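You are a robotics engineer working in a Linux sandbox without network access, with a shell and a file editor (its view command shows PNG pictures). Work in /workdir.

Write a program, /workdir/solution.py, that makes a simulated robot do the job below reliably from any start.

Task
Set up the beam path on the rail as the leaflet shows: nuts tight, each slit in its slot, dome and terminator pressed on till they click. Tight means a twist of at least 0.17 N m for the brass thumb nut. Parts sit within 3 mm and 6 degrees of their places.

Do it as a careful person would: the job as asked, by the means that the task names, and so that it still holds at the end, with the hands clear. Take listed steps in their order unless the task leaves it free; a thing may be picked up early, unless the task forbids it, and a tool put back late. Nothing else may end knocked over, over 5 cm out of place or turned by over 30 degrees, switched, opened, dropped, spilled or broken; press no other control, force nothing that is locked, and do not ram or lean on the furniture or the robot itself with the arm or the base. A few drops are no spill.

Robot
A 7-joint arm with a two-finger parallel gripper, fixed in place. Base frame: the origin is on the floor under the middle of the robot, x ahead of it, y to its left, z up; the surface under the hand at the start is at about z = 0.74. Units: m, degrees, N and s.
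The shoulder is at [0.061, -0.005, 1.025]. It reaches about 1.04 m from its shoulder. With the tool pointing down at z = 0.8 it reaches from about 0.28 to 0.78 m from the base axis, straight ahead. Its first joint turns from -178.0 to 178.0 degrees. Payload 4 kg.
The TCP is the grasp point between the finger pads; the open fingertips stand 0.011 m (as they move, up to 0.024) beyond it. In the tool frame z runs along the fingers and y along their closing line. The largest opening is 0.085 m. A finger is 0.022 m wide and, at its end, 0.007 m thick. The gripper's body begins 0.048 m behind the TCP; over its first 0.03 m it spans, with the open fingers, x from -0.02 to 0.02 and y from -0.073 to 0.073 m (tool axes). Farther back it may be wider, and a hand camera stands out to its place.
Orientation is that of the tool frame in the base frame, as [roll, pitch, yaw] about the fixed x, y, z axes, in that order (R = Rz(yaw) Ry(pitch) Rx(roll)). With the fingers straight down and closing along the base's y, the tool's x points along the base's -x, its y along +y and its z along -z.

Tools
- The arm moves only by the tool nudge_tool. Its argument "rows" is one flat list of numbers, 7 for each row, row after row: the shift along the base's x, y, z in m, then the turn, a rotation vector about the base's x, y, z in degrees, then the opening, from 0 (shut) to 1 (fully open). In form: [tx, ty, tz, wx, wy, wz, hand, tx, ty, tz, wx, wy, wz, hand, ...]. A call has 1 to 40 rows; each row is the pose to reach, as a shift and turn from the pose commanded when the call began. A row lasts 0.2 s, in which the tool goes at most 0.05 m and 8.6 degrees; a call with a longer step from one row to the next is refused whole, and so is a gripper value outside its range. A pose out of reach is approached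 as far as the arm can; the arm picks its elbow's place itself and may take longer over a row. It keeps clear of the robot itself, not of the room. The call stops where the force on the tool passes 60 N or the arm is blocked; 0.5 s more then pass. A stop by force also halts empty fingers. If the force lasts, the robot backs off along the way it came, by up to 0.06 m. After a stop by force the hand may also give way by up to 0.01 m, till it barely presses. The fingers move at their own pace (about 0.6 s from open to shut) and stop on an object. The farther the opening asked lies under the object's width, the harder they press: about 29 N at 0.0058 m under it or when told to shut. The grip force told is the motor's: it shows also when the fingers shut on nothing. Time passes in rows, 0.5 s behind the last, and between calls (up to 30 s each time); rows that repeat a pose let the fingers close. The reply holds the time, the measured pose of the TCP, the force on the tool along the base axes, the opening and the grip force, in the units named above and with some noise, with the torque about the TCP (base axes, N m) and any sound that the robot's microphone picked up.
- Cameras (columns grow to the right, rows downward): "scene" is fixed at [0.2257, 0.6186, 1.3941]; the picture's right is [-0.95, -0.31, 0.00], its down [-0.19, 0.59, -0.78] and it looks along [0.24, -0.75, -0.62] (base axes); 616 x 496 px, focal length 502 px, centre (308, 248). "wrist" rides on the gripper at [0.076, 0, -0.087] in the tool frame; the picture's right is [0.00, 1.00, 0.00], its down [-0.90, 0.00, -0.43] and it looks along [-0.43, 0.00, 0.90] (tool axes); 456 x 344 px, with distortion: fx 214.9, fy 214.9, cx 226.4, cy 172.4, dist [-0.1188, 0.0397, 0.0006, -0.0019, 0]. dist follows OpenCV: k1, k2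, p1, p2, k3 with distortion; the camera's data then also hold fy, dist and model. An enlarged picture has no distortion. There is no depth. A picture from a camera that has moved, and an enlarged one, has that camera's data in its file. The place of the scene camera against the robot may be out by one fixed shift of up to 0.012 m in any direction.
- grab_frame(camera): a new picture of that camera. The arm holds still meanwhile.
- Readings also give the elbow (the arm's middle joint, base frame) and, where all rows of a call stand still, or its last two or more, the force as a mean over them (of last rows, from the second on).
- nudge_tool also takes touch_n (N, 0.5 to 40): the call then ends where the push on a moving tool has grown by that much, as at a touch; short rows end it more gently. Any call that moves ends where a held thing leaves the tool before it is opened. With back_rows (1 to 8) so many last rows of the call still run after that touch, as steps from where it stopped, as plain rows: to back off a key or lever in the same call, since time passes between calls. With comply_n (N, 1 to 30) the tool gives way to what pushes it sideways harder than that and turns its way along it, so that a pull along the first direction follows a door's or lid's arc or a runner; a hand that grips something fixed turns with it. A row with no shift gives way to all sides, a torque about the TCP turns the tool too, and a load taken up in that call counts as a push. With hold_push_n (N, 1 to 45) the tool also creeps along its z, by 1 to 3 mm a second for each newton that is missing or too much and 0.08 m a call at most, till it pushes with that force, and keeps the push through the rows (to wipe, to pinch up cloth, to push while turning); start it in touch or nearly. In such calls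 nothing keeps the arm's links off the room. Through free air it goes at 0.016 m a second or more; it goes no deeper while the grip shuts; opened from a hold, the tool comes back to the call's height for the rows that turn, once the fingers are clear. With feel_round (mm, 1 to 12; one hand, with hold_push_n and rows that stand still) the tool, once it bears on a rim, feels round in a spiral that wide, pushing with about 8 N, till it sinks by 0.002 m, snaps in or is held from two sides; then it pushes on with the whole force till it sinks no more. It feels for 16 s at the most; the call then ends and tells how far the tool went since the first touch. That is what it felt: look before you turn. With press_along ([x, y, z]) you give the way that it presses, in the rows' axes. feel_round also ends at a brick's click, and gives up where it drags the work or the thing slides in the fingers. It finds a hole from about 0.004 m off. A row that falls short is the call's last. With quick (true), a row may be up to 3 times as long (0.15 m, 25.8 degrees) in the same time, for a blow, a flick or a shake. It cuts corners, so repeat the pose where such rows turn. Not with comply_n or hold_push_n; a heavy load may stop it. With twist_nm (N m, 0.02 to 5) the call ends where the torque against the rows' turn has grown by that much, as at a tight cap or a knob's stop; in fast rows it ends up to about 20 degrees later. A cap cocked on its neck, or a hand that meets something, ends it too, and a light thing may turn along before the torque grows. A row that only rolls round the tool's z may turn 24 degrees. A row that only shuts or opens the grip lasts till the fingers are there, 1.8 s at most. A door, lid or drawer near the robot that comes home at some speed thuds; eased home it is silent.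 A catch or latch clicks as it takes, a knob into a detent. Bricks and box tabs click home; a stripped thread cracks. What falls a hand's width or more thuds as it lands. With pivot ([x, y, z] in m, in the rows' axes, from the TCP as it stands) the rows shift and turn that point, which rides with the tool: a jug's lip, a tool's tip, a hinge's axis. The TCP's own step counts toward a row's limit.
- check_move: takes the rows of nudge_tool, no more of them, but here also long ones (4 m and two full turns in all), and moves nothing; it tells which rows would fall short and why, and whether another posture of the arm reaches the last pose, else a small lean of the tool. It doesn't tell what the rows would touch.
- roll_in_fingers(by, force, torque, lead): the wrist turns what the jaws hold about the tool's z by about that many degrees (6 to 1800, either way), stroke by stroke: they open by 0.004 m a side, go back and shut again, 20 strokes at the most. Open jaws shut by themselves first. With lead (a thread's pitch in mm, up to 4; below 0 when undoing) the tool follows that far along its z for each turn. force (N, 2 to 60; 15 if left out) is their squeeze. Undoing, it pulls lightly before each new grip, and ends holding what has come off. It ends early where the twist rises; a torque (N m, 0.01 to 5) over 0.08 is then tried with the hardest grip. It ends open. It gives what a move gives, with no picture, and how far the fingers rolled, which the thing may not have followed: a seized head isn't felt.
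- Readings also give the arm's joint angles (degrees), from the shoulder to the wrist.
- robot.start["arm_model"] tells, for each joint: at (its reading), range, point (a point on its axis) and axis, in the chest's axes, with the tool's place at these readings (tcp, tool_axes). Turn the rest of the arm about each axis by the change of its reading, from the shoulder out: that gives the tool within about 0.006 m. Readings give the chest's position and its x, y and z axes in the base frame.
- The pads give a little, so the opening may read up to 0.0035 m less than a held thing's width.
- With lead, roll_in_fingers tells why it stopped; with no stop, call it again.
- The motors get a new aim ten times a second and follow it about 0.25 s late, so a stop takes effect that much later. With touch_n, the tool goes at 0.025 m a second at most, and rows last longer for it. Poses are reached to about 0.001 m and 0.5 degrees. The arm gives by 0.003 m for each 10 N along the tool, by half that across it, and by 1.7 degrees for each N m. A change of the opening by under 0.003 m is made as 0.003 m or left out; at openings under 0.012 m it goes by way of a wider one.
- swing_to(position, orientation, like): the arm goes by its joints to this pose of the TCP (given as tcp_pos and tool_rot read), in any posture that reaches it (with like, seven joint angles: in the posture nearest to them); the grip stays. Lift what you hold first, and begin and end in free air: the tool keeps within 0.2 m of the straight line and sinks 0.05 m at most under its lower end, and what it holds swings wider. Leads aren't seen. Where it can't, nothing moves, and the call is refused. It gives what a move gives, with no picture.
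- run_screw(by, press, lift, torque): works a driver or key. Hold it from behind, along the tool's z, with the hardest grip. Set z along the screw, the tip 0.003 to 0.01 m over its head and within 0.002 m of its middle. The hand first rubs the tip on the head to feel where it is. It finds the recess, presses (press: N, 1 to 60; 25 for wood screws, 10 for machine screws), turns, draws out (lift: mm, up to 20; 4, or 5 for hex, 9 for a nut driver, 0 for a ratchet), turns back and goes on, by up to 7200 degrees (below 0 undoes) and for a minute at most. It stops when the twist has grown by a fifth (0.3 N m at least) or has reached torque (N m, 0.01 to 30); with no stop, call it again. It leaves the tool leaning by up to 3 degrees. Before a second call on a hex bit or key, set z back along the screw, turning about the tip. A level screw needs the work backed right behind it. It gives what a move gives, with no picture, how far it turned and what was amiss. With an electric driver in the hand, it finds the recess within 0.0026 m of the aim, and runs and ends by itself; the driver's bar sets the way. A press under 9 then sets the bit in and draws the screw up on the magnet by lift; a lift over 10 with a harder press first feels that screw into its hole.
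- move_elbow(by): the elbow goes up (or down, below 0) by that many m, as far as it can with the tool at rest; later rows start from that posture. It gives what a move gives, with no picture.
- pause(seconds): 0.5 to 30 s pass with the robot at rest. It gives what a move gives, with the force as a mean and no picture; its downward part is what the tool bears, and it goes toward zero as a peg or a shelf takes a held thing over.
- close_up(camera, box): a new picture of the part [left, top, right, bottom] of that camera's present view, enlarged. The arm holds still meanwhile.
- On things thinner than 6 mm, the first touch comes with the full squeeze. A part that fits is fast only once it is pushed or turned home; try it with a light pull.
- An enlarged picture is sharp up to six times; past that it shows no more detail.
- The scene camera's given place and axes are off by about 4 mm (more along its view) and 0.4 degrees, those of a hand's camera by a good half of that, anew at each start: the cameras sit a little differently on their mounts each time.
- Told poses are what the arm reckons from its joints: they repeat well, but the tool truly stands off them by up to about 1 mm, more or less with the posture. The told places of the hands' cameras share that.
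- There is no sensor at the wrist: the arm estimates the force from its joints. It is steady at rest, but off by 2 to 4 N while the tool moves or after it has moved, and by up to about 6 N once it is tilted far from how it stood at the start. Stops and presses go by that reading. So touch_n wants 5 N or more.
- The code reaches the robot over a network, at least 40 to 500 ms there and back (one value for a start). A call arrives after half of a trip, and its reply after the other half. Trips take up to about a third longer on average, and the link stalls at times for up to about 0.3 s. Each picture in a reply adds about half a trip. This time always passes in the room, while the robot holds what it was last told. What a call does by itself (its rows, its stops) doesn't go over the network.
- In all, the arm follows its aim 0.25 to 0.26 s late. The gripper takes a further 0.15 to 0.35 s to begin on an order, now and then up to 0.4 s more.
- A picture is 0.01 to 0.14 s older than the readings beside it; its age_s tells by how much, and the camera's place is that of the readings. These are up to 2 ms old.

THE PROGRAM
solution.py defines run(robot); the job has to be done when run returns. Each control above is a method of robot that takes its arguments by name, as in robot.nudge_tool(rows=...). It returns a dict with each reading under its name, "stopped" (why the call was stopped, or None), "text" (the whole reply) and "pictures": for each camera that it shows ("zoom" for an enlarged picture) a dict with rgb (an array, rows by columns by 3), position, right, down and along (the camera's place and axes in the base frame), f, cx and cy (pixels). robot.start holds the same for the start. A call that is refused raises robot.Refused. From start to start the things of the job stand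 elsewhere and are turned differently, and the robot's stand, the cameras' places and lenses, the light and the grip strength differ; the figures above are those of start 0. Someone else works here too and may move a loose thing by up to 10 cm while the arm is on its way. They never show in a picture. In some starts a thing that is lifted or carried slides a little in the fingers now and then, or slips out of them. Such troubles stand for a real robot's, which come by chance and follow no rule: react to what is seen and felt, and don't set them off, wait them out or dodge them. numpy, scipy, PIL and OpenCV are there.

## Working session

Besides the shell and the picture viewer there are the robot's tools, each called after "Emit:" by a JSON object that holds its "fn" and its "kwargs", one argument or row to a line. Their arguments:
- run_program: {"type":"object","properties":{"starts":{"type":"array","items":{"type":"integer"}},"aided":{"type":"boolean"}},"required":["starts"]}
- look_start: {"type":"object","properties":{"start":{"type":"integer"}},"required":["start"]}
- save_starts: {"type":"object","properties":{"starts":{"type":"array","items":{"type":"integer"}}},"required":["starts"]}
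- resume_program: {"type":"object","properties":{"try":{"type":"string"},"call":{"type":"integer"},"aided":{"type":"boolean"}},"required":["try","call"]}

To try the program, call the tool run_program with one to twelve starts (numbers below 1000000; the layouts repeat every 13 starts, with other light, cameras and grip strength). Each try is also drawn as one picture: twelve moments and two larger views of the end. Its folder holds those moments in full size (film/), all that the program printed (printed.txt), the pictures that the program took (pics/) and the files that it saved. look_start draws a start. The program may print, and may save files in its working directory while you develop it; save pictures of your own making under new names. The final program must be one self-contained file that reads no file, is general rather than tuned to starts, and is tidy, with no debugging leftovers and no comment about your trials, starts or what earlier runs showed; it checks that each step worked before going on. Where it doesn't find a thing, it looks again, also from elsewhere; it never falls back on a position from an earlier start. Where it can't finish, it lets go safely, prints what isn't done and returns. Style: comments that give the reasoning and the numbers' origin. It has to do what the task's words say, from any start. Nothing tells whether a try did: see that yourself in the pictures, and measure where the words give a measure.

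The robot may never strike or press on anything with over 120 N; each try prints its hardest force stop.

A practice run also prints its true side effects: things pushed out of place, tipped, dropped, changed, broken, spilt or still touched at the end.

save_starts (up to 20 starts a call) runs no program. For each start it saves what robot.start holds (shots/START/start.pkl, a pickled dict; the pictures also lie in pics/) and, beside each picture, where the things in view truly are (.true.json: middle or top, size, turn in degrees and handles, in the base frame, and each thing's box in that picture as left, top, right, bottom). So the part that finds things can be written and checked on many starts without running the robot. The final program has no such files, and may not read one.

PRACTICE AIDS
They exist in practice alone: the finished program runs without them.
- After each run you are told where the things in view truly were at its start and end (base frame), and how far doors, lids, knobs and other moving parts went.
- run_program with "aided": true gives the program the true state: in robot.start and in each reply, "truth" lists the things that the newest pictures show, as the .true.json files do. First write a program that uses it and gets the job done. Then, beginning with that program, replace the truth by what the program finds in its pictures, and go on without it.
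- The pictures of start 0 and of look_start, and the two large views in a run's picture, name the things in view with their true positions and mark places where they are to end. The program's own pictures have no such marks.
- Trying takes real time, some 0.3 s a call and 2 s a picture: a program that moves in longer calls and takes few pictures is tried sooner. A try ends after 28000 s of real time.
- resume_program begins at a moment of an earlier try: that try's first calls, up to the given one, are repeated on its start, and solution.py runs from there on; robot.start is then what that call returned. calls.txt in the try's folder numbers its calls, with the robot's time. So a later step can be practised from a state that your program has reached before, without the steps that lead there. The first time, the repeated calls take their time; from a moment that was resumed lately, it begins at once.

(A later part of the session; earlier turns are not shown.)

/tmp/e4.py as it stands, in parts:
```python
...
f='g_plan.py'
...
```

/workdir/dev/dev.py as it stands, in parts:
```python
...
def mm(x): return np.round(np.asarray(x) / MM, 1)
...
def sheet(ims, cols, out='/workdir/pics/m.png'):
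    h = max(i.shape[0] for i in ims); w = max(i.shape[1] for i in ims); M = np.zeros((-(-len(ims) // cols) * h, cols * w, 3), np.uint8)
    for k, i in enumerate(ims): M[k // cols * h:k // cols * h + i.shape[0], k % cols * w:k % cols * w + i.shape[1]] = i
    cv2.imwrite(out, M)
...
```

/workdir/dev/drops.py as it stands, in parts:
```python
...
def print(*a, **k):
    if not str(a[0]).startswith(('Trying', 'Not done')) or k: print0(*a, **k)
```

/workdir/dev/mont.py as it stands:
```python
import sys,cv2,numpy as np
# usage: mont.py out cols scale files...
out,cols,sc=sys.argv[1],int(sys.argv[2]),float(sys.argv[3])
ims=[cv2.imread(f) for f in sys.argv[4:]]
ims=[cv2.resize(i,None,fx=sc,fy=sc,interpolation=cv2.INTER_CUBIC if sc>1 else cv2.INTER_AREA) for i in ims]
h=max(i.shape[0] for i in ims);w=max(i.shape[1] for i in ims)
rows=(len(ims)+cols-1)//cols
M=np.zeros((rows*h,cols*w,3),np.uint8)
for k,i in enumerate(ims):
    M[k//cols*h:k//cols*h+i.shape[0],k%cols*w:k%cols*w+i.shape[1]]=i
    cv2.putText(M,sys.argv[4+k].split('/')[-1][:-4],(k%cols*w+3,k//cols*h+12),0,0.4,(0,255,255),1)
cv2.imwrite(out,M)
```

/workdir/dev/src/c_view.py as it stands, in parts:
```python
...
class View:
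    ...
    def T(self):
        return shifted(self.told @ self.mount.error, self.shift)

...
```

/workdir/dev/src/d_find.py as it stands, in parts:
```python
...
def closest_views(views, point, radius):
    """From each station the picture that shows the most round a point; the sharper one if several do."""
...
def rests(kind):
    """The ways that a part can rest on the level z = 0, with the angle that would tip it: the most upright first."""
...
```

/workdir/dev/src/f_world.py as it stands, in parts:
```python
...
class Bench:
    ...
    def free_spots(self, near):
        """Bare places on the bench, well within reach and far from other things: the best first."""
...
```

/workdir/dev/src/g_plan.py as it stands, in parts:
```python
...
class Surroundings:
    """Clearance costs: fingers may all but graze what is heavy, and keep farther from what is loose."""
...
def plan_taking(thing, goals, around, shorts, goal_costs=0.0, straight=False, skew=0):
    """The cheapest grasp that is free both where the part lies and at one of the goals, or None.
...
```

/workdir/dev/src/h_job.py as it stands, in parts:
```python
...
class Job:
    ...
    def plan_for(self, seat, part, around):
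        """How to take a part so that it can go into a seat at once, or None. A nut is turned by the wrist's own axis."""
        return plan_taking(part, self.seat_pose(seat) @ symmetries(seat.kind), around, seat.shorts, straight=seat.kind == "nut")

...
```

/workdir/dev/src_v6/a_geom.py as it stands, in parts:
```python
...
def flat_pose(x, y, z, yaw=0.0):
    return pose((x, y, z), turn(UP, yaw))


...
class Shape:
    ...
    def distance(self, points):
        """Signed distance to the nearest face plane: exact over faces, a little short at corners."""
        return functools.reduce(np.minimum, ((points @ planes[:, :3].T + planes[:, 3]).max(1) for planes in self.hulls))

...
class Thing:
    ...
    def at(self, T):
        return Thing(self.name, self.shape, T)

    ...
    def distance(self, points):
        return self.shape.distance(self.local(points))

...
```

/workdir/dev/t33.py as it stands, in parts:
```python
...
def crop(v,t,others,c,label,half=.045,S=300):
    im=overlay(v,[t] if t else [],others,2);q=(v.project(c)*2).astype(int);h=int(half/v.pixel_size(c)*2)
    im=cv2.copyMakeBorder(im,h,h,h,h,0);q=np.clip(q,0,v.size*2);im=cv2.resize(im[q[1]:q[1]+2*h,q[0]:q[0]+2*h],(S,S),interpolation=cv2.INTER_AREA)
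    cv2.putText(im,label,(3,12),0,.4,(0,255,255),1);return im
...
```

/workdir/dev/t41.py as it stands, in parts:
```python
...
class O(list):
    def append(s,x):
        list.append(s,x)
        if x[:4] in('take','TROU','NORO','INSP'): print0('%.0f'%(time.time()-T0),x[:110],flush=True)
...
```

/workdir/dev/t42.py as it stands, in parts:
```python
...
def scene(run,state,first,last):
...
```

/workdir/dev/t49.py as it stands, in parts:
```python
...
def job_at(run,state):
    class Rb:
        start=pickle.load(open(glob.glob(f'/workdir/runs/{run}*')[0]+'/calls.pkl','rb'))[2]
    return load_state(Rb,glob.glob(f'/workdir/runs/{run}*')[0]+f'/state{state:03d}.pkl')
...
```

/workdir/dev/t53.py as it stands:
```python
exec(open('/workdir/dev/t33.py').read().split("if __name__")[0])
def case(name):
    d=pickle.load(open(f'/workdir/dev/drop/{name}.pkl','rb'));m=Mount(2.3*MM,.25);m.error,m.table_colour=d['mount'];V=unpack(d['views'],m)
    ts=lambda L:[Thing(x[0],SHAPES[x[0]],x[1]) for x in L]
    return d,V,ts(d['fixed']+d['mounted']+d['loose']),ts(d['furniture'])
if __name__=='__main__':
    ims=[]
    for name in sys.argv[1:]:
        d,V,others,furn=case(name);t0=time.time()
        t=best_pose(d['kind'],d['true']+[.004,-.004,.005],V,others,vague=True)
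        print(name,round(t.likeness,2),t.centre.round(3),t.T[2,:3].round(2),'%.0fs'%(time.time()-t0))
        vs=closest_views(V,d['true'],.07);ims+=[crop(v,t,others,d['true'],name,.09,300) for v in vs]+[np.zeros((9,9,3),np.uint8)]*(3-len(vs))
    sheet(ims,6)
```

```bash
cd /workdir/runs/023_start11 && python3 ../../dev/mont.py /workdir/pics/m.png 3 1 o6[34]*.jpg && grep -E "^(63[6-9]|64[01]) " calls.log | cut -c1-520; awk -F'[][ ]' '$2>=553 && $2<=592' log.txt | cut -c1-200 | grep -v "outline\|leaning\|candidates" | head -40
```

```text
636 nudge_tool {'rows': 1} | clock: 1286.8 ; tcp_pos: [0.5348, -0.2224, 0.8631] ; tool_rot: [178.9, -45.2, -94.1] ; force: [-0.8, 0.8, -0.9] ; moment: [0.01, -0.05, -0.01] ; grip_width: 0.0301 ; grasp_force: 42.7 ; joint angles: [13.1, 46.0, 22.0, 96.2, 39.9, 50.1, -120.6] ; elbow: [0.3579, 0.0631, 1.3151] ; joints allow a turn about the tool's z of: [140.0, -320.0] ; chest position: [0.0001, -0.0001, 1.0247] ; chest axes: [[1.0, 0.0, 0.0], [0.0, 1.0, 0.0], [0.0, 0.0, 1.0]]
637 nudge_tool {'rows': 32, 'touch_n': 8} | clock: 1292.1 ; tcp_pos: [0.5347, -0.2222, 0.841] ; tool_rot: [178.9, -45.1, -94.2] ; force: [-0.7, 0.4, 0.7] ; moment: [0.17, -0.02, 0.0] ; grip_width: 0.0301 ; grasp_force: 43.1 ; joint angles: [12.7, 48.4, 21.3, 96.6, 40.9, 48.3, -123.2] ; elbow: [0.369, 0.0639, 1.303] ; joints allow a turn about the tool's z of: [140.0, -320.0] ; chest position: [0.0001, -0.0001, 1.0247] ; chest axes: [[1.0, 0.0, 0.0], [0.0, 1.0, 0.0], [0.0, 0.0, 1.0]] ; stopped in row 23: the force o
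638 nudge_tool {'rows': 3, 'hold_push_n': 10, 'feel_round': 4, 'press_along': [0, 0, -1]} | clock: 1309.2 ; tcp_pos: [0.5346, -0.2141, 0.833] ; tool_rot: [-179.4, -45.7, -94.4] ; force: [0.7, 3.5, 7.1] ; mean force: [-1.91, 1.72, 7.03] ; moment: [0.14, -0.31, -0.43] ; grip_width: 0.0301 ; grasp_force: 43.1 ; joint angles: [16.0, 49.3, 24.4, 98.7, 40.6, 44.9, -125.2] ; elbow: [0.37, 0.0829, 1.2971] ; joints allow a turn about the tool's z of: [140.0, -320.0] ; the tool went since the first touch: [-0.0006, 0.0073, -
639 nudge_tool {'rows': 10, 'touch_n': 8} | clock: 1310.8 ; tcp_pos: [0.5342, -0.2145, 0.8336] ; tool_rot: [-179.5, -45.1, -94.5] ; force: [-1.4, 0.3, 1.1] ; moment: [0.03, -0.06, -0.21] ; grip_width: 0.0301 ; grasp_force: 42.5 ; joint angles: [15.5, 49.0, 24.1, 98.4, 40.1, 45.1, -124.4] ; elbow: [0.3689, 0.0799, 1.299] ; joints allow a turn about the tool's z of: [140.0, -320.0] ; chest position: [0.0001, -0.0001, 1.0247] ; chest axes: [[1.0, 0.0, 0.0], [0.0, 1.0, 0.0], [0.0, 0.0, 1.0]] ; stopped in row 5: the for
640 nudge_tool {'rows': 1} | clock: 1312.0 ; tcp_pos: [0.5351, -0.2148, 0.8333] ; tool_rot: [-179.6, -45.1, -94.5] ; force: [-1.2, 0.6, -0.1] ; mean force: [-1.42, 0.3, 0.4] ; moment: [-0.02, -0.09, -0.12] ; grip_width: 0.0396 ; grasp_force: 0.1 ; joint angles: [15.5, 49.1, 24.1, 98.3, 40.0, 45.1, -124.3] ; elbow: [0.3699, 0.08, 1.2979] ; joints allow a turn about the tool's z of: [140.0, -320.0] ; chest position: [0.0001, -0.0001, 1.0247] ; chest axes: [[1.0, 0.0, 0.0], [0.0, 1.0, 0.0], [0.0, 0.0, 1.0]]
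641 nudge_tool {'rows': 6} | clock: 1313.8 ; tcp_pos: [0.5352, -0.2146, 0.8832] ; tool_rot: [-179.5, -45.1, -94.5] ; force: [-1.2, 0.2, -0.1] ; moment: [0.1, -0.07, -0.26] ; grip_width: 0.0396 ; grasp_force: 0.0 ; joint angles: [15.4, 43.5, 23.9, 97.2, 38.9, 50.2, -119.4] ; elbow: [0.3419, 0.072, 1.3278] ; joints allow a turn about the tool's z of: [140.0, -310.0] ; chest position: [0.0001, -0.0001, 1.0247] ; chest axes: [[1.0, 0.0, 0.0], [0.0, 1.0, 0.0], [0.0, 0.0, 1.0]]
[554 1726s] found green 0.308 [ 0.514 -0.228  0.811] tilt 86
[561 1755s] found green 0.656 [ 0.519 -0.228  0.811] tilt 85
[561 1755s] take green cost 5.99 lean in part 30 lean 55 tip [ 1.2 -0.  39. ] 30 42
[565 1773s] confirm green was 0.656 now 0.607 moved [0.5 0.7 0.1] 0.612
[567 1778s]   at grasp: touched False [-0.2 -0.4  0.7] 0.343 joints [ 18.4  51.2  15.7 107.9  64.1  49.3  30.9] force [-1.8  0.9 -0.1]
[568 1783s]   width 30.1 of 30 force [-2.1  0.9  0. ]
[569 1784s]   held green support 0.73 0.72  change in tool [-0.1  0.6 -0.1] [ 0.1 -0.8 -0.6]
[573 1806s]   elbow 0.027 [  8.2  35.7  22.1  92.3  22.7  53.5 -99.3]
[574 1807s]   held green support 0.72 0.79 SLID change in tool [-0.3  0.7  0.7] [-0.2  2.1  0.4]
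[575 1808s] rail support 0.722 moved [-1.2 -0.6  0. ] 0.247
[577 1811s]   held green support 0.77 0.68  change in tool [0.  0.2 0.2] [-0.1  0.1 -0.1]
[578 1812s] rail support 0.823 moved [-0.2 -0.3 -0.2] 0.0822
[579 1813s]   lined up [-0.2 -0.  30.1] joints [  6.5  39.4  21.5  95.   21.3  46.6 -99.7] force [-1.1  0.4  0.2]
[580 1830s]   touched True off seat [0.3 0.2 0.4] force [-1.2 -0.3  0.9] 
[583 1838s] rail support 0.859 moved [-0. -0.  0.] 0.139
[583 1838s] confirm green was 0.43 now 0.623 moved [ 0.3 -0.1 -0. ] 0.91
[583 1838s]     sits? green [ 0.3 -0.1 -0. ] 0.91
[583 1838s]     sits? green [ 0.3 -0.1 -0. ] 0.91
[583 1838s]     sits? green [ 0.3 -0.1 -0. ] 0.91
[583 1838s] STATE white
[583 1842s] take white cost 2.33 lean in part 15 lean 15 tip [-1.8  0.  31.9] 30 42
[586 1850s] confirm white was 0.489 now 0.601 moved [ 0.5 -0.7  0. ] 0.348
[588 1856s]   at grasp: touched False [ 0.2 -0.1 -1.1] 0.358 joints [-54.7  61.7 -15.9  55.3  13.4  50.3   6.9] force [-1.5 -0.2  1.6]
[589 1858s]   width 30.1 of 30 force [-0.9  0.5  1.1]
[590 1858s]   held white support 0.72 0.75  change in tool [0.3 0.7 0.5] [0.3 0.2 0.7]
[591 1862s] INJECT white [ 0.542 -0.359  0.845]
```

View /workdir/pics/m.png

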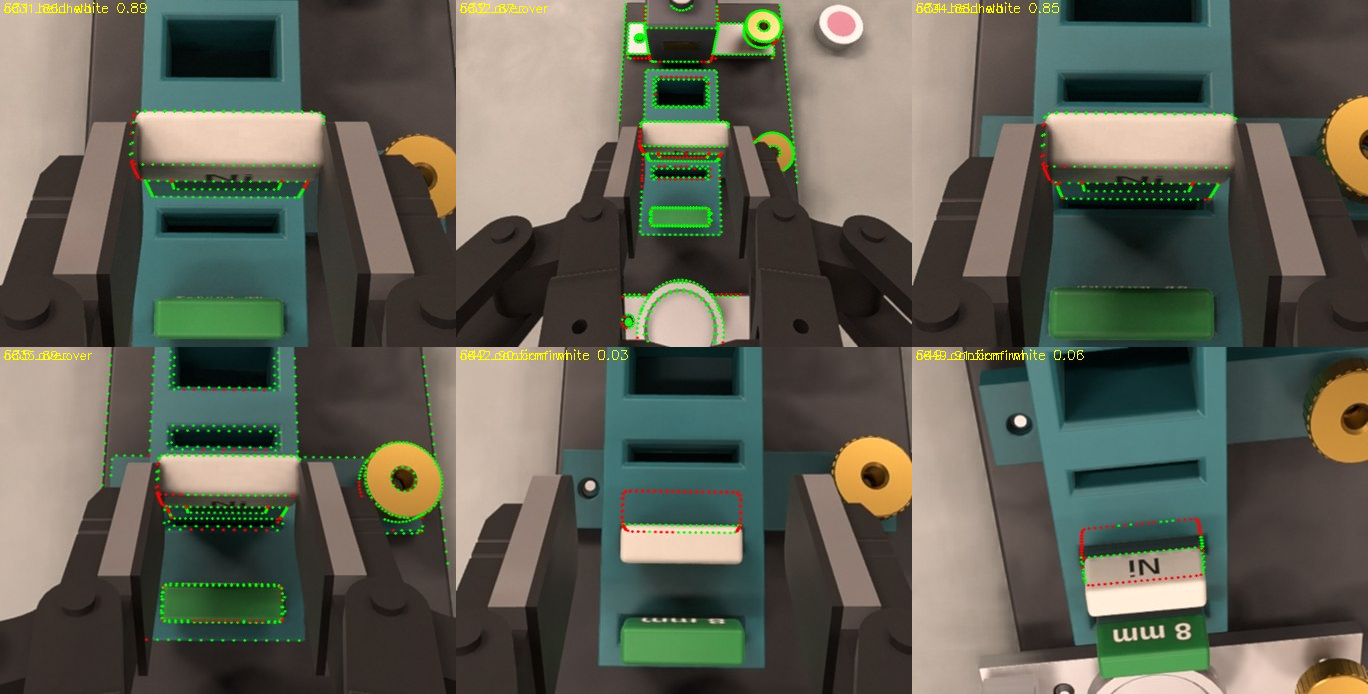

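```bash
cd /workdir/runs/023_start11 && awk -F'[][ ]' '($2>=1195 && $2<=1212) || ($2>=1298 && $2<=1420)' log.txt | cut -c1-200 | grep -v "outline\|leaning\|candidates\|elbow\|STATE\|sits" | head -60; grep -n "screen" -A6 ../../dev/src/b_models.py | head -40; cat ../../dev/t59.py ../../dev/t49.py
```

```text
[1195 3860s] TROUBLE the screen part slipped out of the fingers
[1195 3860s] hunt screen [ 0.537 -0.049  0.895]
[1211 3898s] found screen 1.01 [ 0.419 -0.033  0.743] tilt 89
[1211 3898s] found white 0.313 [ 0.695 -0.082  0.789] tilt 44
[1298 4275s] found white 0.328 [ 0.532 -0.243  0.802] tilt 0
[1298 4279s] take screen cost 27.2 lean in part 90 lean 11 tip [-0.4 -0.1 25. ] 50 62
[1302 4307s] confirm screen was 1.01 now 0.906 moved [ 0.5  1.3 -0.3] 0.692
[1304 4312s]   at grasp: touched False [0.2 0.1 0.5] 0.0261 joints [ -1.   37.9 -14.9 121.7  43.2  31.   40.9] force [-2.6  0.3  0.3]
[1305 4314s]   width 50 of 50 force [-2.1  0.4  0.8]
[1306 4315s]   held screen support 0.83 0.84  change in tool [-0.6  0.8  0.8] [-0.3 -0.2  0. ]
[1309 4336s]   parked at [ 0.4 -0.5 -1.3] [-1.1  0.4  4.4]
[1312 4339s] confirm screen was 0.43 now 0.858 moved [ 0.3  0.3 -0.3] 0.411
[1312 4342s] take screen cost 27.2 lean in part 90 lean 12 tip [-1.5 -4.  25. ] 50 62
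[1314 4347s] confirm screen was 0.43 now 0.852 moved [-0.1  0.  -0.2] 0.0974
[1316 4352s]   at grasp: touched False [-0.1  0.3 -0.6] 0.244 joints [ -1.7  36.9 -11.4 124.   30.8  31.7  20.5] force [-2.4  0.3  0.2]
[1317 4354s]   width 50 of 50 force [-2.3 -0.2  0.2]
[1318 4354s]   held screen support 0.85 0.86  change in tool [-0.4  0.5  0.6] [-0.  -0.3  0. ]
[1321 4374s]   parked at [ 0.1 -0.1 -1. ] [-2.9  0.   1.7]
[1324 4377s] confirm screen was 0.43 now 0.854 moved [ 0.   0.6 -0.3] 0.478
[1324 4381s] take screen cost 27.2 lean in part 90 lean 12 tip [-1.5 -4.  25. ] 50 62
[1326 4385s] confirm screen was 0.43 now 0.829 moved [-0.1 -0.1 -0.2] 0.0111
[1328 4390s]   at grasp: touched False [ 0.1  0.1 -0.5] 0.189 joints [ -1.6  36.9 -11.2 124.1  30.7  31.6  20.5] force [-2.2  0.8  1. ]
[1329 4392s]   width 50 of 50 force [-2.3  0.6  0.9]
[1330 4393s]   held screen support 0.86 0.87  change in tool [-0.6  0.6  0.6] [-0.1 -0.3  0.2]
[1333 4411s]   parked at [-0.2 -0.1 -1. ] [-2.4 -0.5  2.9]
[1336 4415s] confirm screen was 0.43 now 0.85 moved [ 0.3  0.7 -0.3] 0.608
[1336 4418s] take screen cost 27.2 lean in part 90 lean 12 tip [-1.5 -4.  25. ] 50 62
[1338 4422s] confirm screen was 0.43 now 0.876 moved [-0.1 -0.2 -0.2] 0.0857
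[1340 4427s]   at grasp: touched False [-0.1 -0.1 -0.3] 0.15 joints [ -1.5  36.8 -11.1 124.2  30.8  31.4  20.9] force [-2.3 -0.5  1. ]
[1341 4429s]   width 50 of 50 force [-2.3 -0.6  1.3]
[1342 4430s]   held screen support 0.86 0.87  change in tool [-0.1  0.6  0.8] [-0.1 -0.2  0.1]
[1345 4455s]   parked at [ 0.1 -0.3 -1.3] [-2.3 -1.4  3. ]
[1348 4459s] confirm screen was 0.43 now 0.441 moved [ 0.1 -0.  -0.2] 0.525
[1348 4463s] take screen cost 27.2 lean in part 90 lean 12 tip [-1.5 -4.  25. ] 50 62
[1350 4467s] confirm screen was 0.43 now 0.566 moved [-0.1  0.  -0.2] 0.217
[1352 4472s]   at grasp: touched False [-0.3  0.3 -0.7] 0.226 joints [-13.5  36.5   1.7 123.1 -20.9  29.8 -29.9] force [-1.8 -0.9 -0.2]
[1353 4474s]   width 50 of 50 force [-1.9 -0.8 -0.2]
[1354 4474s]   held screen support 0.83 0.85  change in tool [-0.6  0.7  0.5] [-0.3 -0.3  0. ]
[1355 4476s] TROUBLE the screen part slipped out of the fingers
[1355 4476s] hunt screen [ 0.368 -0.006  0.756]
[1371 4525s] found screen 0.723 [ 0.369 -0.005  0.743] tilt 89
[1371 4529s] take screen cost 27.2 lean in part 90 lean 11 tip [-0.4 -0.1 25. ] 50 62
[1375 4558s] confirm screen was 0.723 now 0.552 moved [-0.2 -1.  -0.2] 1.24
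[1377 4563s]   at grasp: touched False [-0.3 -0.1  0.1] 0.291 joints [ -1.4  37.6  18.7 122.7 -35.7  35.4 -14.6] force [-1.2 -1.2  2.4]
[1378 4565s]   width 50 of 50 force [-1.3 -1.2  2.5]
[1379 4566s]   held screen support 0.84 0.86  change in tool [-0.6  0.9  0.8] [-0.2 -0.3  0.1]
[1382 4588s]   parked at [ 0.5  0.2 -1.4] [-1.7 -0.8  3.6]
[1385 4591s] confirm screen was 0.43 now 0.832 moved [ 0.7  1.7 -0.3] 0.724
[1385 4595s] take screen cost 27.2 lean in part 90 lean 12 tip [-1.5 -4.  25. ] 50 62
[1387 4598s] confirm screen was 0.43 now 0.889 moved [-0.1 -0.3 -0.2] 0.141
[1389 4602s]   at grasp: touched False [-0.2 -0.7 -0.1] 0.3 joints [ 11.7  36.1   3.2 123.8  13.5  29.2  35. ] force [-2.  -0.1  0.6]
[1390 4604s]   width 50 of 50 force [-1.8 -0.3  0.4]
[1391 4604s]   held screen support 0.87 0.88  change in tool [-0.4  0.6  0.7] [-0.1 -0.2  0.1]
[1394 4619s]   parked at [-0.1 -0.1 -1.3] [-2.4 -0.7  3.9]
[1397 4622s] confirm screen was 0.43 now 0.851 moved [-0.2  0.4 -0.3] 0.444
[1397 4625s] take screen cost 27.2 lean in part 90 lean 12 tip [-1.5 -4.  25. ] 50 62
[1399 4629s] confirm screen was 0.43 now 0.851 moved [-0.2 -0.2 -0.2] 0.0811
[1401 4633s]   at grasp: touched False [ 0.3 -0.1  0. ] 0.111 joints [  8.9  35.9   3.2 124.5  15.3  28.2  36.2] force [-1.6 -1.2 -0.3]
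[1402 4634s]   width 50 of 50 force [-1.6 -1.1 -0.3]
[1403 4635s]   held screen support 0.85 0.86  change in tool [-0.3  0.9  0.6] [-0.3  0.   0.2]
121:    screen=Shape([("dark", block(-5, 5, -5, 5, 0, 50, 0.8)), ("brass", block(-1.4, 1.4, -62, -5, 33, 49))], spacing=2.0),
122-    nut=Shape([("brass", turned([(12.4, 5.1), (12.4, 15)], sides=32)), ("brass", turned([(7.3, 0), (7.3, 5.1)]))],
123-              patches=[("bore", circle(4.2, 15, sides=12), UP), ("bore", circle(4.2, 0, sides=12), -UP)],
124-              hollows=[turned([(3.5, -3), (3.5, 18)], sides=12)], round_about_z=True),
125-    powder=Shape([("grey", turned([(17.5, 0), (17.5, 14)], sides=36))], patches=[("pink", circle(11.6, 14), UP)],
126-                 round_about_z=True),
127-    dome=Shape([("amber", turned([(12.4, 0), (12.4, 15.3), (11, 20.9), (6.3, 23.6), (0.5, 24.4)], sides=32))],
__name__='x';exec(open('/workdir/dev/t49.py').read())
job=job_at(sys.argv[1],int(sys.argv[2]));seat=[s for s in job.seats if s.part is None][0];t0=time.time()
thing,plan,direct=job.choose(seat);print(thing.name,direct,plan.cost,plan.width,plan.opening,angle_between((thing.T@plan.grasp)[:3,2],-UP),time.time()-t0)
exec(open('/workdir/dev/off.py').read())
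def job_at(run,state):
    class Rb:
        start=pickle.load(open(glob.glob(f'/workdir/runs/{run}*')[0]+'/calls.pkl','rb'))[2]
    return load_state(Rb,glob.glob(f'/workdir/runs/{run}*')[0]+f'/state{state:03d}.pkl')
def kept(run):
    f=open(glob.glob(f'/workdir/runs/{run}*')[0]+'/keep.pkl','rb');out=[]
    while True:
        try: out.append(pickle.load(f))
        except EOFError: return out
if __name__=='__main__':
    job=job_at('020_start57',481);b=job.bench;seat=job.seats[-1];b.loose=[]
    for k in kept('020_start57'):
        if k['call'] in(488,500,536):
            for T in(k['start'],k['fitted']):
                held=Thing('terminator',SHAPES['terminator'],T);goals=job.seat_pose(seat)@symmetries('terminator');tools=goals@inverse(T)
                aw=awkwardness(tools[None],np.array([k['opening']]))[0];around=Surroundings(b,held)
                print(k['call'],[(i,round(aw[i],1),round(around.firm.gap(hand_at(tools[i],k['opening']),.005)/MM,1),round(around.firm.gap(hand_at(tools[i],k['opening']+6),.005)/MM,1)) for i in np.argsort(aw)[:7]].__repr__().replace('np.float64','').replace('np.int64',''))
```

```bash
cd /workdir && sed -n 1,141p dev/src/b_models.py | cut -c1-220 | sed -n 60,141p; cat dev/off.py | head -30; cat > dev/t63.py <<'E'
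__name__='x';exec(open('/workdir/dev/t49.py').read())
job=job_at('023_start11',1324);b=job.bench;seat=[s for s in job.seats if s.kind=='screen'][0]
thing=[t for t in b.loose if t.name=='screen'][0];print(thing.T, [t.name for t in b.loose])
around=Surroundings(b,thing);spot=next(b.free_spots(thing.centre));print(spot)
for rest,tip in rests('screen'):
    res=[]
    for yaw in range(0,360,30):
        part=thing.at(flat_pose(*spot,yaw)@rest);on=job.plan_for(seat,part,around)
        to=plan_taking(thing,part.T[None],around,(0,1.5))
        res.append((yaw,on and round(on.cost,1),to and round(to.cost,1)))
    print(rest[2,:3],round(tip,1),str(res).replace('np.float64',''))
E
export OMP_NUM_THREADS=1 OPENBLAS_NUM_THREADS=1; time python3 dev/t63.py
```

```text
    for k, x in enumerate(np.multiply(SLOTS, mirror)):
        half = 3.7 if k else 9.8
        lines += mouth(oblong(x, 0, half, 16.9, 48), oblong(x, 0, half - 1.2, 15.7, 46.8))
        hollows.append(block(x - half, x + half, -16.9, 16.9, FOOT, 52))
    return carrier_shape(colour, [(colour, block(-48, 48, -22, 22, FOOT, 48))], lines, hollows)


def stage_shape():
    solids = [("bright", turned([(23.7, 19.5), (23.7, 29)], sides=32)), ("bright", turned([(9, FOOT), (9, 19.5)], sides=8)),
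              ("bright", block(-8.8, 8.8, SOCKET_Y - 8.8, SOCKET_Y + 8.8, FOOT, 27))]
    lines = (mouth(circle(20.1, 29, sides=32), circle(18.6, 27.5, sides=32))
             + mouth(oblong(0, SOCKET_Y, 6.9, 6.9, 27), oblong(0, SOCKET_Y, 5.9, 5.9, 26)))
    hollows = [turned([(20.1, 22), (20.1, 33)]), block(-6.9, 6.9, SOCKET_Y - 6.9, SOCKET_Y + 6.9, FOOT, 31)]
    return carrier_shape("bright", solids, lines, hollows, foot_end=57.5)


def detector_shape():
    solids = [("grey", block(-20.5, 20, -23, 23, FOOT, 62, 3)), ("grey", block(20, 25.8, -20, 20, 16, 58)),
              ("grey", turned([(7.9, 62), (7.9, 70)]))]
    return carrier_shape("bright", solids, mouth(circle(5.4, 70), circle(4.4, 69)), [turned([(5.4, 60), (5.4, 74)])])


def rail_shape():
    """Its origin lies in the top face, under the beam."""
    solids = [("slate", block(-217.5, 217.5, -80, 44.5, -16, 0)), ("cream", block(-216.2, -169.8, -30, 30, -4, 70, 5)),
              ("brass", turned([(11, 0), (11, 3), (7, 8)], sides=12)[:, ::-1] + [-170, 0, 35]),
              ("dark", turned([(8.4, 70), (8.4, 76.5), (7, 78)], LAMP_X, 0, 16)),
              ("grey", turned([(4, 78), (4, 83), (1.5, 86)], LAMP_X, 0, 12))]
    for x in STATIONS.values():
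        solids += [("grey", turned([(2.7, 0), (2.7, 16), (2, 16.6)], x, STUD_Y, 12)),
                   ("grey", turned([(2.9, 0), (2.9, 7.7), (1.5, 10.2)], x, PIN_Y, 12))]
    return Shape(solids, spacing=4.0)


def tray_shape():
    """The cream tray: two racks, four pegs for the nuts and a ring for the terminator."""
    solids = [("cream", block(-109.8, 109.8, -99.4, 99.4, 0, 8)), ("grey", turned([(8, 8), (8, 15.8)], -30.3, -55.2, 16))]
    solids += [("grey", turned([(2.3, 8), (2.3, 16.7)], -76.2, y, 10)) for y in (-74.3, -24.6, 25.1, 74.8)]
    lines, hollows = [(circle(4.8, 15.8, -30.3, -55.2, 12), UP, 0.0)], [turned([(4.8, 8), (4.8, 20)], -30.3, -55.2, 12)]
    for x in (26.6, 82.6):
        solids.append(("grey", block(x - 20.9, x + 20.9, -76, 76, 8, 24.5)))
        for y, half in ((59.7, 2.6), (19.9, 8.7), (-19.9, 2.6), (-59.7, 2.6)):
            lines.append((oblong(x, y, 15.7, half, 24.5), UP, 0.0))
            hollows.append(block(x - 15.7, x + 15.7, y - half, y + half, 10, 28))
    return Shape(solids, lines, 3.0, hollows=hollows)


def leaflet_shape():
    """The sheet leans back by 29 degrees. Its drawings of the rail tell it from other pale things."""
    R = turn((0, 1, 0), 29.2)
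    drawings = [("dark", [(-74, 26), (-197, 26), (-197, 61), (-74, 61)])]
    for colour, y, z in (("dark", 197, 211), ("grey", 62, 208), ("grey", -74, 211), ("grey", 197, 28), ("dark", 62, 39)):
        drawings.append((colour, [(y, z), (y - 116, z - 19), (y - 124, z + 4), (y - 18, z + 22)]))
    return Shape([("bright", block(0, 2, -210.6, 210.6, 0, 303.5) @ R.T)], spacing=8,
                 patches=[(colour, np.c_[np.zeros(4), corners] @ R.T, -R[:, 0]) for colour, corners in drawings])


SHAPES = {colour: slit_shape(colour) for colour in WINDOWS}
SHAPES.update(
    silver=holder_shape("bright", 1), teal=holder_shape("teal", -1), stage=stage_shape(), detector=detector_shape(),
    rail=rail_shape(), tray=tray_shape(),
    screen=Shape([("dark", block(-5, 5, -5, 5, 0, 50, 0.8)), ("brass", block(-1.4, 1.4, -62, -5, 33, 49))], spacing=2.0),
    nut=Shape([("brass", turned([(12.4, 5.1), (12.4, 15)], sides=32)), ("brass", turned([(7.3, 0), (7.3, 5.1)]))],
              patches=[("bore", circle(4.2, 15, sides=12), UP), ("bore", circle(4.2, 0, sides=12), -UP)],
              hollows=[turned([(3.5, -3), (3.5, 18)], sides=12)], round_about_z=True),
    powder=Shape([("grey", turned([(17.5, 0), (17.5, 14)], sides=36))], patches=[("pink", circle(11.6, 14), UP)],
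                 round_about_z=True),
    dome=Shape([("amber", turned([(12.4, 0), (12.4, 15.3), (11, 20.9), (6.3, 23.6), (0.5, 24.4)], sides=32))],
               [(circle(9, 0), -UP, 0.0)], hollows=[turned([(9, -3), (9, 20)])], round_about_z=True),
    terminator=Shape([("dark", turned([(7, 6.7), (7.6, 7.3), (7.6, 24), (5.8, 25.8)])),
                      ("brass", turned([(3.2, 0), (3.9, 0.7), (3.9, 6.7)], sides=16))], spacing=1.2, round_about_z=True))

# Things to keep clear of. The cart stands in the bench's notch and the basket at its far end; both
# are drawn in the frame of the cream tray, which is fixed to the bench.
SHAPES.update(
    leaflet=leaflet_shape(),
    mat=Shape([("navy", block(-148.8, 148.8, -90.3, 90.3, 0, 8)), ("grey", block(49, 65, -20, -4, 8, 24))], spacing=6,
              patches=[("bright", oblong(-141, 0, 6, 50, 8), UP)], hollows=[block(50, 64, -19, -5, 8, 28)]),
    easel=Shape([("white", [(x, y, z) for y in (-222, 222) for x, z in ((-12, 0), (143, 280), (175, 280), (260, 0))])], spacing=8),
    cart=Shape([("grey", turned([(14, -30), (14, 160)], 150, -91, 12)), ("grey", block(150, 600, -560, -91, -30, 125))], spacing=8),
    basket=Shape([("white", block(257, 553, 587, 819, 0, 95))], spacing=8))

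# offline helpers: exec the sources and dev hooks
import sys,glob,json,os,pickle,time
for _f in sorted(glob.glob('/workdir/dev/src/*.py'))+['/workdir/dev/dev.py']: exec(compile(open(_f).read(),_f,'exec'))
os.makedirs('/tmp/off',exist_ok=True);_LOG['dir']='/tmp/off'
def calls(run):
    out=[];f=open(glob.glob(f'/workdir/runs/{run}*')[0]+'/calls.pkl','rb')
    while True:
        try: out.append(pickle.load(f))
        except EOFError: return out
class Replay:
    class Refused(Exception): pass
    class End(BaseException): pass
    def __init__(s,run,at=0):
        s.c=calls(run);s.start=s.c[0][2];s.k=at
    def __getattr__(s,name):
        def call(**a):
            s.k+=1
            if s.k>=len(s.c): raise s.End('end of record')
            n,b,r=s.c[s.k]
            if n!=name: raise s.End(f'call {s.k}: recorded {n}, asked {name}')
            if isinstance(r,str): raise s.Refused(r)
            _LOG['calls']+=1
            return r
        return call
def views_of(run,mount=None,kinds=('grab_frame','close_up')):
    rb=Replay(run);arm=Arm(rb);eyes=Eyes(arm);V=[]
    if mount: eyes.mount=mount
    for k,(n,a,r) in enumerate(rb.c[1:],1):
        if isinstance(r,str): continue
        if 'tcp_pos' in r: arm._read(r)
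[[ 0.027  0.552  0.833  0.353]
 [ 0.048  0.832 -0.553  0.003]
 [-0.998  0.055 -0.004  0.745]
 [ 0.     0.     0.     1.   ]] ['terminator', 'screen']
[ 0.354 -0.204  0.74 ]
[0.    0.497 0.868] 8.2 [(0, (4.5), None), (30, None, None), (60, None, None), (90, (9.3), None), (120, (4.1), None), (150, (2.9), None), (180, (2.9), None), (210, (3.8), None), (240, (5.6), None), (270, (3.4), None), (300, (2.8), None), (330, (3.2), None)]
[-0. -1.  0.] 14.4 [(0, None, None), (30, None, None), (60, None, None), (90, None, None), (120, None, None), (150, None, None), (180, None, None), (210, None, None), (240, None, None), (270, None, None), (300, None, None), (330, None, None)]
[0.998 0.062 0.   ] 58.8 [(0, None, None), (30, None, None), (60, None, None), (90, None, None), (120, None, None), (150, None, None), (180, None, None), (210, None, None), (240, None, None), (270, None, None), (300, None, None), (330, None, None)]
[-0.998  0.062  0.   ] 58.8 [(0, None, (7.8)), (30, None, (8.0)), (60, None, (8.0)), (90, None, (8.0)), (120, None, (7.6)), (150, None, (7.2)), (180, None, (7.2)), (210, None, (7.2)), (240, None, (7.2)), (270, None, (7.2)), (300, None, (7.2)), (330, None, (7.2))]
[-0.     0.017 -1.   ] 11.2 [(0, None, None), (30, None, None), (60, None, None), (90, None, None), (120, None, None), (150, None, None), (180, None, None), (210, None, None), (240, None, None), (270, None, None), (300, None, None), (330, None, None)]
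real	0m6.603s
user	0m6.289s
sys	0m0.120s
```

```bash
cd /workdir && cat dev/t52.py dev/mkdrop.py dev/t61.py dev/ed.py; sed -n 30,60p dev/off.py; awk -F'[][ ]' '($2>=247 && $2<=262)' runs/023_start9/log.txt | cut -c1-200 | head -40
```

```text
__name__='x';exec(open('/workdir/dev/t42.py').read())
ims=[]
for run,state,a,z,c in (('022_start8',89,90,105,(.572,.075,.763)),('022_start8',89,106,120,(.572,.075,.763)),('022_start10',97,98,113,(.405,-.002,.773))):
    st=sorted(int(f[-7:-4]) for f in glob.glob(f'/workdir/runs/{run}/state*.pkl'));state=max(s for s in st if s<=a)
    b,V=scene(run,state,a,z);c=np.array(c);vs=closest_views(V,c,.07)
    ims+=[crop(v,None,[],c,f'{run} {v.k}',.09,400) for v in vs]+[np.zeros((9,9,3),np.uint8)]*(3-len(vs))
sheet(ims,3)
# store hunts as benchmark cases: dev/drop/NAME.pkl
__name__='x';exec(open('/workdir/dev/t42.py').read())
os.makedirs('/workdir/dev/drop',exist_ok=True)
def store(name,run,a,z,kind,centre,half,c):
    st=sorted(int(f[-7:-4]) for f in glob.glob(f'/workdir/runs/{run}/state*.pkl'));state=max(s for s in st if s<=a)
    b,V=scene(run,state,a,z);V=[v for v in V if v.dist is None]
    pickle.dump(dict(kind=kind,views=pack(V),mount=(b.eyes.mount.error,b.eyes.mount.table_colour),centre=np.array(centre),half=half,true=np.array(c),
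        fixed=[(t.name,t.T) for t in (b.rail,b.tray,b.mat)],mounted=[(t.name,t.T) for t in b.mounted],loose=[(t.name,t.T,t.likeness) for t in b.loose if t.name!=kind],furniture=[(t.name,t.T) for t in b.furniture]),open(f'/workdir/dev/drop/{name}.pkl','wb'))
    print(name,len(V))
store('a8','022_start8',90,105,'stage',(.626,.009),.19,(.572,.075,.763))
store('b8','022_start8',106,120,'stage',(.462,.084),.19,(.572,.075,.763))
store('a10','022_start10',98,113,'stage',(.496,-.059),.19,(.405,-.002,.773))
store('a6','022_start6',88,103,'stage',(.512,-.102),.19,(.44,-.057,.754))
store('b6','022_start6',176,191,'detector',(.565,-.332),.19,(.592,-.372,.783))
store('c6','022_start6',699,714,'screen',(.575,-.08),.19,(.558,-.001,.769))
store('n8','022_start8',121,135,'stage',(.804,-.024),.19,(0,0,0))
store('n9a','022_start9',146,160,'silver',(.318,-.312),.19,(0,0,0))
store('n9b','022_start9',214,230,'silver',(.642,-.258),.19,(0,0,0))
# the stored hunts through take_stock
__name__='x';exec(open('/workdir/dev/t53.py').read())
class Rb: start=pickle.load(open('/workdir/runs/022_start6/calls.pkl','rb'))[2]
for name in sys.argv[1:] or sorted(os.path.basename(f)[:-4] for f in glob.glob('/workdir/dev/drop/*.pkl')):
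    d,V,others,furn=case(name);b=Bench(Arm(Rb));b.rail,b.tray,b.mat=others[:3];n=3+len(d['mounted']);b.mounted,b.loose,b.furniture=others[3:n],others[n:],furn
    for t,x in zip(b.loose,d['loose']): t.likeness=x[2]
    t0=time.time();new=b.take_stock(V,np.r_[d['centre'],.77],d['half'],[d['kind']])
    print(name,d['kind'],[(round(t.likeness,2),round(np.linalg.norm(t.centre-d['true'])/MM,1)) for t in new],'%.0fs'%(time.time()-t0),flush=True)
def sub(f,a,b,n=1):
    f='/workdir/dev/src/'+f if '/' not in f else f
    s=open(f).read();assert s.count(a)>=1,(f,a);assert n==0 or s.count(a)==n,(f,a,s.count(a));open(f,'w').write(s.replace(a,b))
def between(f,a,b,new):
    """replace from the start of a up to (not including) b"""
    f='/workdir/dev/src/'+f if '/' not in f else f
    s=open(f).read();i=s.index(a);j=s.index(b,i+1) if b else len(s);open(f,'w').write(s[:i]+new+s[j:])
        if 'tcp_pos' in r: arm._read(r)
        if n in kinds:
            v=eyes._view(list(r['pictures'].values())[0]);v.k=k;v.tool=arm.tool;V.append(v)
    return V,eyes
NAMES={'orange foil':'orange','red div':'red','yellow beam':'yellow','blue guard':'blue','green rec':'green','white beta':'white','purple att':'purple','pink powder':'powder','brass thumb':'nut',
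       'silver slit':'silver','sample stage':'stage','teal slit':'teal','strip det':'detector','brass scatter':'screen','alignment rail':'rail'}
def truth(L):
    """(kind, centre, yaw, tilt) of what the true files list for a layout"""
    out=[]
    for f in sorted(glob.glob(f'/workdir/shots/{L%13}/pics/*true.json')+glob.glob(f'/workdir/shots/{L%13+13}/pics/*true.json')):
        d=json.load(open(f));d=d if isinstance(d,list) else d.get('things',d)
        for t in d:
            k=[v for n,v in NAMES.items() if t['name'].startswith(n)]
            if k and 'centre' in t and not any(o[0]==k[0] and np.linalg.norm(o[1]-t['centre'])<0.004 for o in out): out.append((k[0],np.array(t['centre']),t.get('yaw',0),t.get('tilt',0)))
    return out
def pack(views):
    ids=[id(v.shift) for v in views]
    return [dict(rgb=v.rgb,f=v.f,cx=v.c[0]+.5,cy=v.c[1]+.5,position=v.told[:3,3],right=v.told[:3,0],down=v.told[:3,1],along=v.told[:3,2],station=ids.index(id(v.shift)),shift=v.shift,hand=v.hand[0].T) for v in views]
def unpack(pics,mount):
    sh={};return [View(p,mount,[hand_at(p['hand'],85,True)],sh.setdefault(p['station'],p['shift'].copy())) for p in pics]
def load_bench(name):
    d=pickle.load(open(f'/workdir/dev/bench/{name}.pkl','rb'));m=Mount(2.3*MM,.25);m.error,m.table_colour=d['mount']
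    return d['L'],unpack(d['small'],m),unpack(d['large'],m),[Thing(n,SHAPES[n],T) for n,T in d['fixed']]
BENCH=sorted(os.path.basename(f)[:-4] for f in glob.glob('/workdir/dev/bench/*.pkl'))
[247 931s] confirm green was 0.628 now 0.55 moved [-0.1 -0.2 -0.3] 0.345
[247 931s] confirm orange was 0.715 now 0.657 moved [ 0.1 -0.3  0.1] 1.33
[247 931s] confirm nut was 0.733 now 0.486 moved [ 0.2 -0.3 -1. ] 0.296
[247 931s] confirm nut was 0.659 now 0.701 moved [ 0.2 -0.1 -0.4] 1.9
[247 931s] confirm nut was 0.637 now 0.424 moved [-0.1 -0.  -0.3] 1.15
[247 933s]     outline detector [0. 0. 1.] 0.24 [ 0.431 -0.55   0.794]
[247 935s]     outline detector [-0.781  0.     0.625] 0.233 [ 0.363 -0.559  0.789]
[247 937s]     outline detector [1. 0. 0.] 0.208 [ 0.365 -0.552  0.783]
[247 938s]     outline detector [-1.  0.  0.] 0.262 [ 0.363 -0.548  0.775]
[247 940s]     outline detector [-0.    -0.949 -0.316] 0.204 [ 0.35  -0.528  0.79 ]
[247 941s]     outline detector [ 0.     0.743 -0.67 ] 0.237 [ 0.347 -0.55   0.771]
[247 943s]     outline detector [-0.557  0.    -0.831] 0.248 [ 0.394 -0.486  0.793]
[247 944s]     outline detector [-0.    -0.53  -0.848] 0.208 [ 0.347 -0.537  0.788]
[247 946s]     outline detector [-0. -0. -1.] 0.305 [ 0.354 -0.529  0.774]
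[247 950s]     leaning detector 0.253 [ 0.358 -0.568  0.775] [-0.044  0.584 -0.811]
[247 956s]     leaning detector 0.297 [ 0.438 -0.468  0.807] [-0.01  -0.069 -0.998]
[247 961s]     leaning detector 0.197 [ 0.374 -0.552  0.802] [-0.708 -0.551 -0.441]
[247 966s]     leaning detector 0.286 [ 0.495 -0.555  0.802] [-0.023  0.002 -1.   ]
[247 966s]   candidates [('detector', 0.3)]
[247 966s]   candidates [('detector', 0.3)]
[247 966s]   candidates [('detector', 0.3)]
[247 966s] found detector 0.305 [ 0.354 -0.529  0.774] tilt 172
[247 966s] hunt detector [ 0.66  -0.474  0.74 ]
[262 1013s] confirm blue was 0.68 now 0.625 moved [ 0.2  0.3 -0.1] 0.47
[262 1013s] confirm purple was 0.643 now 0.635 moved [-0.2  0.4  0.6] 0.561
[262 1013s] confirm orange was 0.715 now 0.681 moved [-0.3  0.5 -0.1] 1.29
[262 1013s] confirm orange was 0.667 now 0.69 moved [-0.2 -0.1 -0.5] 0.558
[262 1013s] confirm yellow was 0.702 now 0.681 moved [-0.2  0.2 -0.4] 0.417
[262 1013s] confirm nut was 0.668 now 0.546 moved [-0.1 -0.5 -0.7] 0.295
[262 1013s] confirm white was 0.577 now 0.65 moved [ 0.1 -0.2 -0.5] 0.249
[262 1014s] confirm red was 0.575 now 0.638 moved [0.4 0.5 0.1] 2.19
[262 1016s]     outline detector [0. 0. 1.] 0.23 [ 0.763 -0.541  0.777]
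[262 1018s]     outline detector [-0.781  0.     0.625] 0.216 [ 0.52  -0.462  0.767]
[262 1020s]     outline detector [1. 0. 0.] 0.122 [ 0.535 -0.534  0.764]
[262 1022s]     outline detector [-1.  0.  0.] 0.177 [ 0.75  -0.603  0.784]
[262 1023s]     outline detector [-0.    -0.949 -0.316] 0.248 [ 0.768 -0.585  0.808]
[262 1025s]     outline detector [ 0.     0.743 -0.67 ] 0.146 [ 0.552 -0.431  0.772]
[262 1026s]     outline detector [-0.557  0.    -0.831] 0.402 [ 0.813 -0.344  0.78 ]
[262 1027s]     outline detector [-0.    -0.53  -0.848] 0.28 [ 0.796 -0.362  0.789]
[262 1029s]     outline detector [-0. -0. -1.] 0.359 [ 0.813 -0.449  0.798]
```

```bash
cd /workdir && export OMP_NUM_THREADS=1 OPENBLAS_NUM_THREADS=1; cat dev/t42.py dev/t53.py; cat > dev/t64.py <<'E'
__name__='x';exec(open('/workdir/dev/t42.py').read())
ims=[]
for run,a,z,c in (('023_start9',199,214,(.748,-.425,.764)),('023_start9',248,262,(.748,-.425,.764)),('023_start8',153,168,(.878,-.25,.775)),('023_start8',190,204,(.878,-.25,.775))):
    st=sorted(int(f[-7:-4]) for f in glob.glob(f'/workdir/runs/{run}/state*.pkl'));state=max(s for s in st if s<=a)
    b,V=scene(run,state,a,z);c=np.array(c);vs=closest_views(V,c,.07)
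    print(run,a,len(V),len(vs),[mm(f.distance(c[None])) for f in b.furniture])
    ims+=[crop(v,None,[],c,f'{run} {v.k}',.12,300) for v in vs]+[np.zeros((9,9,3),np.uint8)]*(3-len(vs))
sheet(ims,6)
E
python3 dev/t64.py
```

```text
exec(open('/workdir/dev/t33.py').read().split("if __name__")[0])
def scene(run,state,first,last):
    d=pickle.load(open(glob.glob(f'/workdir/runs/{run}*')[0]+f'/state{state:03d}.pkl','rb'));m=Mount(2.3*MM,.25);m.error,m.table_colour=d['mount']
    V=[v for v in views_of(run,m)[0] if first<=v.k<=last]
    class Rb: start=calls(run)[0][2]
    b=Bench(Arm(Rb));b.eyes.mount=m
    def ts(L):
        out=[Thing(n,SHAPES[n],T) for n,T,_ in L]
        for t,x in zip(out,L): t.likeness=x[2]
        return out
    b.rail,b.tray,b.mat=ts(d['fixed']);b.furniture,b.loose,b.mounted,b.last_seen,b.bare_table=ts(d['furniture']),ts(d['loose']),ts(d['mounted']),{t.name:t for t in ts(d['last'])},d['bare']
    return b,V
if __name__=='__main__':
    b,V=scene('019_start59',496,497,548);c=np.array([.566,.09,.766])
    ims=[crop(v,None,[],c,str(v.k),.04,220) for W in([v for v in V if v.k<=512],[v for v in V if v.k>542]) for v in closest_views(W,c,.03)]
    sheet(ims,6)
exec(open('/workdir/dev/t33.py').read().split("if __name__")[0])
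def case(name):
    d=pickle.load(open(f'/workdir/dev/drop/{name}.pkl','rb'));m=Mount(2.3*MM,.25);m.error,m.table_colour=d['mount'];V=unpack(d['views'],m)
    ts=lambda L:[Thing(x[0],SHAPES[x[0]],x[1]) for x in L]
    return d,V,ts(d['fixed']+d['mounted']+d['loose']),ts(d['furniture'])
if __name__=='__main__':
    ims=[]
    for name in sys.argv[1:]:
        d,V,others,furn=case(name);t0=time.time()
        t=best_pose(d['kind'],d['true']+[.004,-.004,.005],V,others,vague=True)
        print(name,round(t.likeness,2),t.centre.round(3),t.T[2,:3].round(2),'%.0fs'%(time.time()-t0))
        vs=closest_views(V,d['true'],.07);ims+=[crop(v,t,others,d['true'],name,.09,300) for v in vs]+[np.zeros((9,9,3),np.uint8)]*(3-len(vs))
    sheet(ims,6)
023_start9 199 12 1 [array([20.1]), array([187.5]), array([490.5])]
023_start9 248 12 3 [array([20.1]), array([187.5]), array([490.5])]
023_start8 153 12 3 [array([-12.7]), array([313.8]), array([364.2])]
023_start8 190 12 2 [array([-12.7]), array([313.8]), array([364.2])]
```

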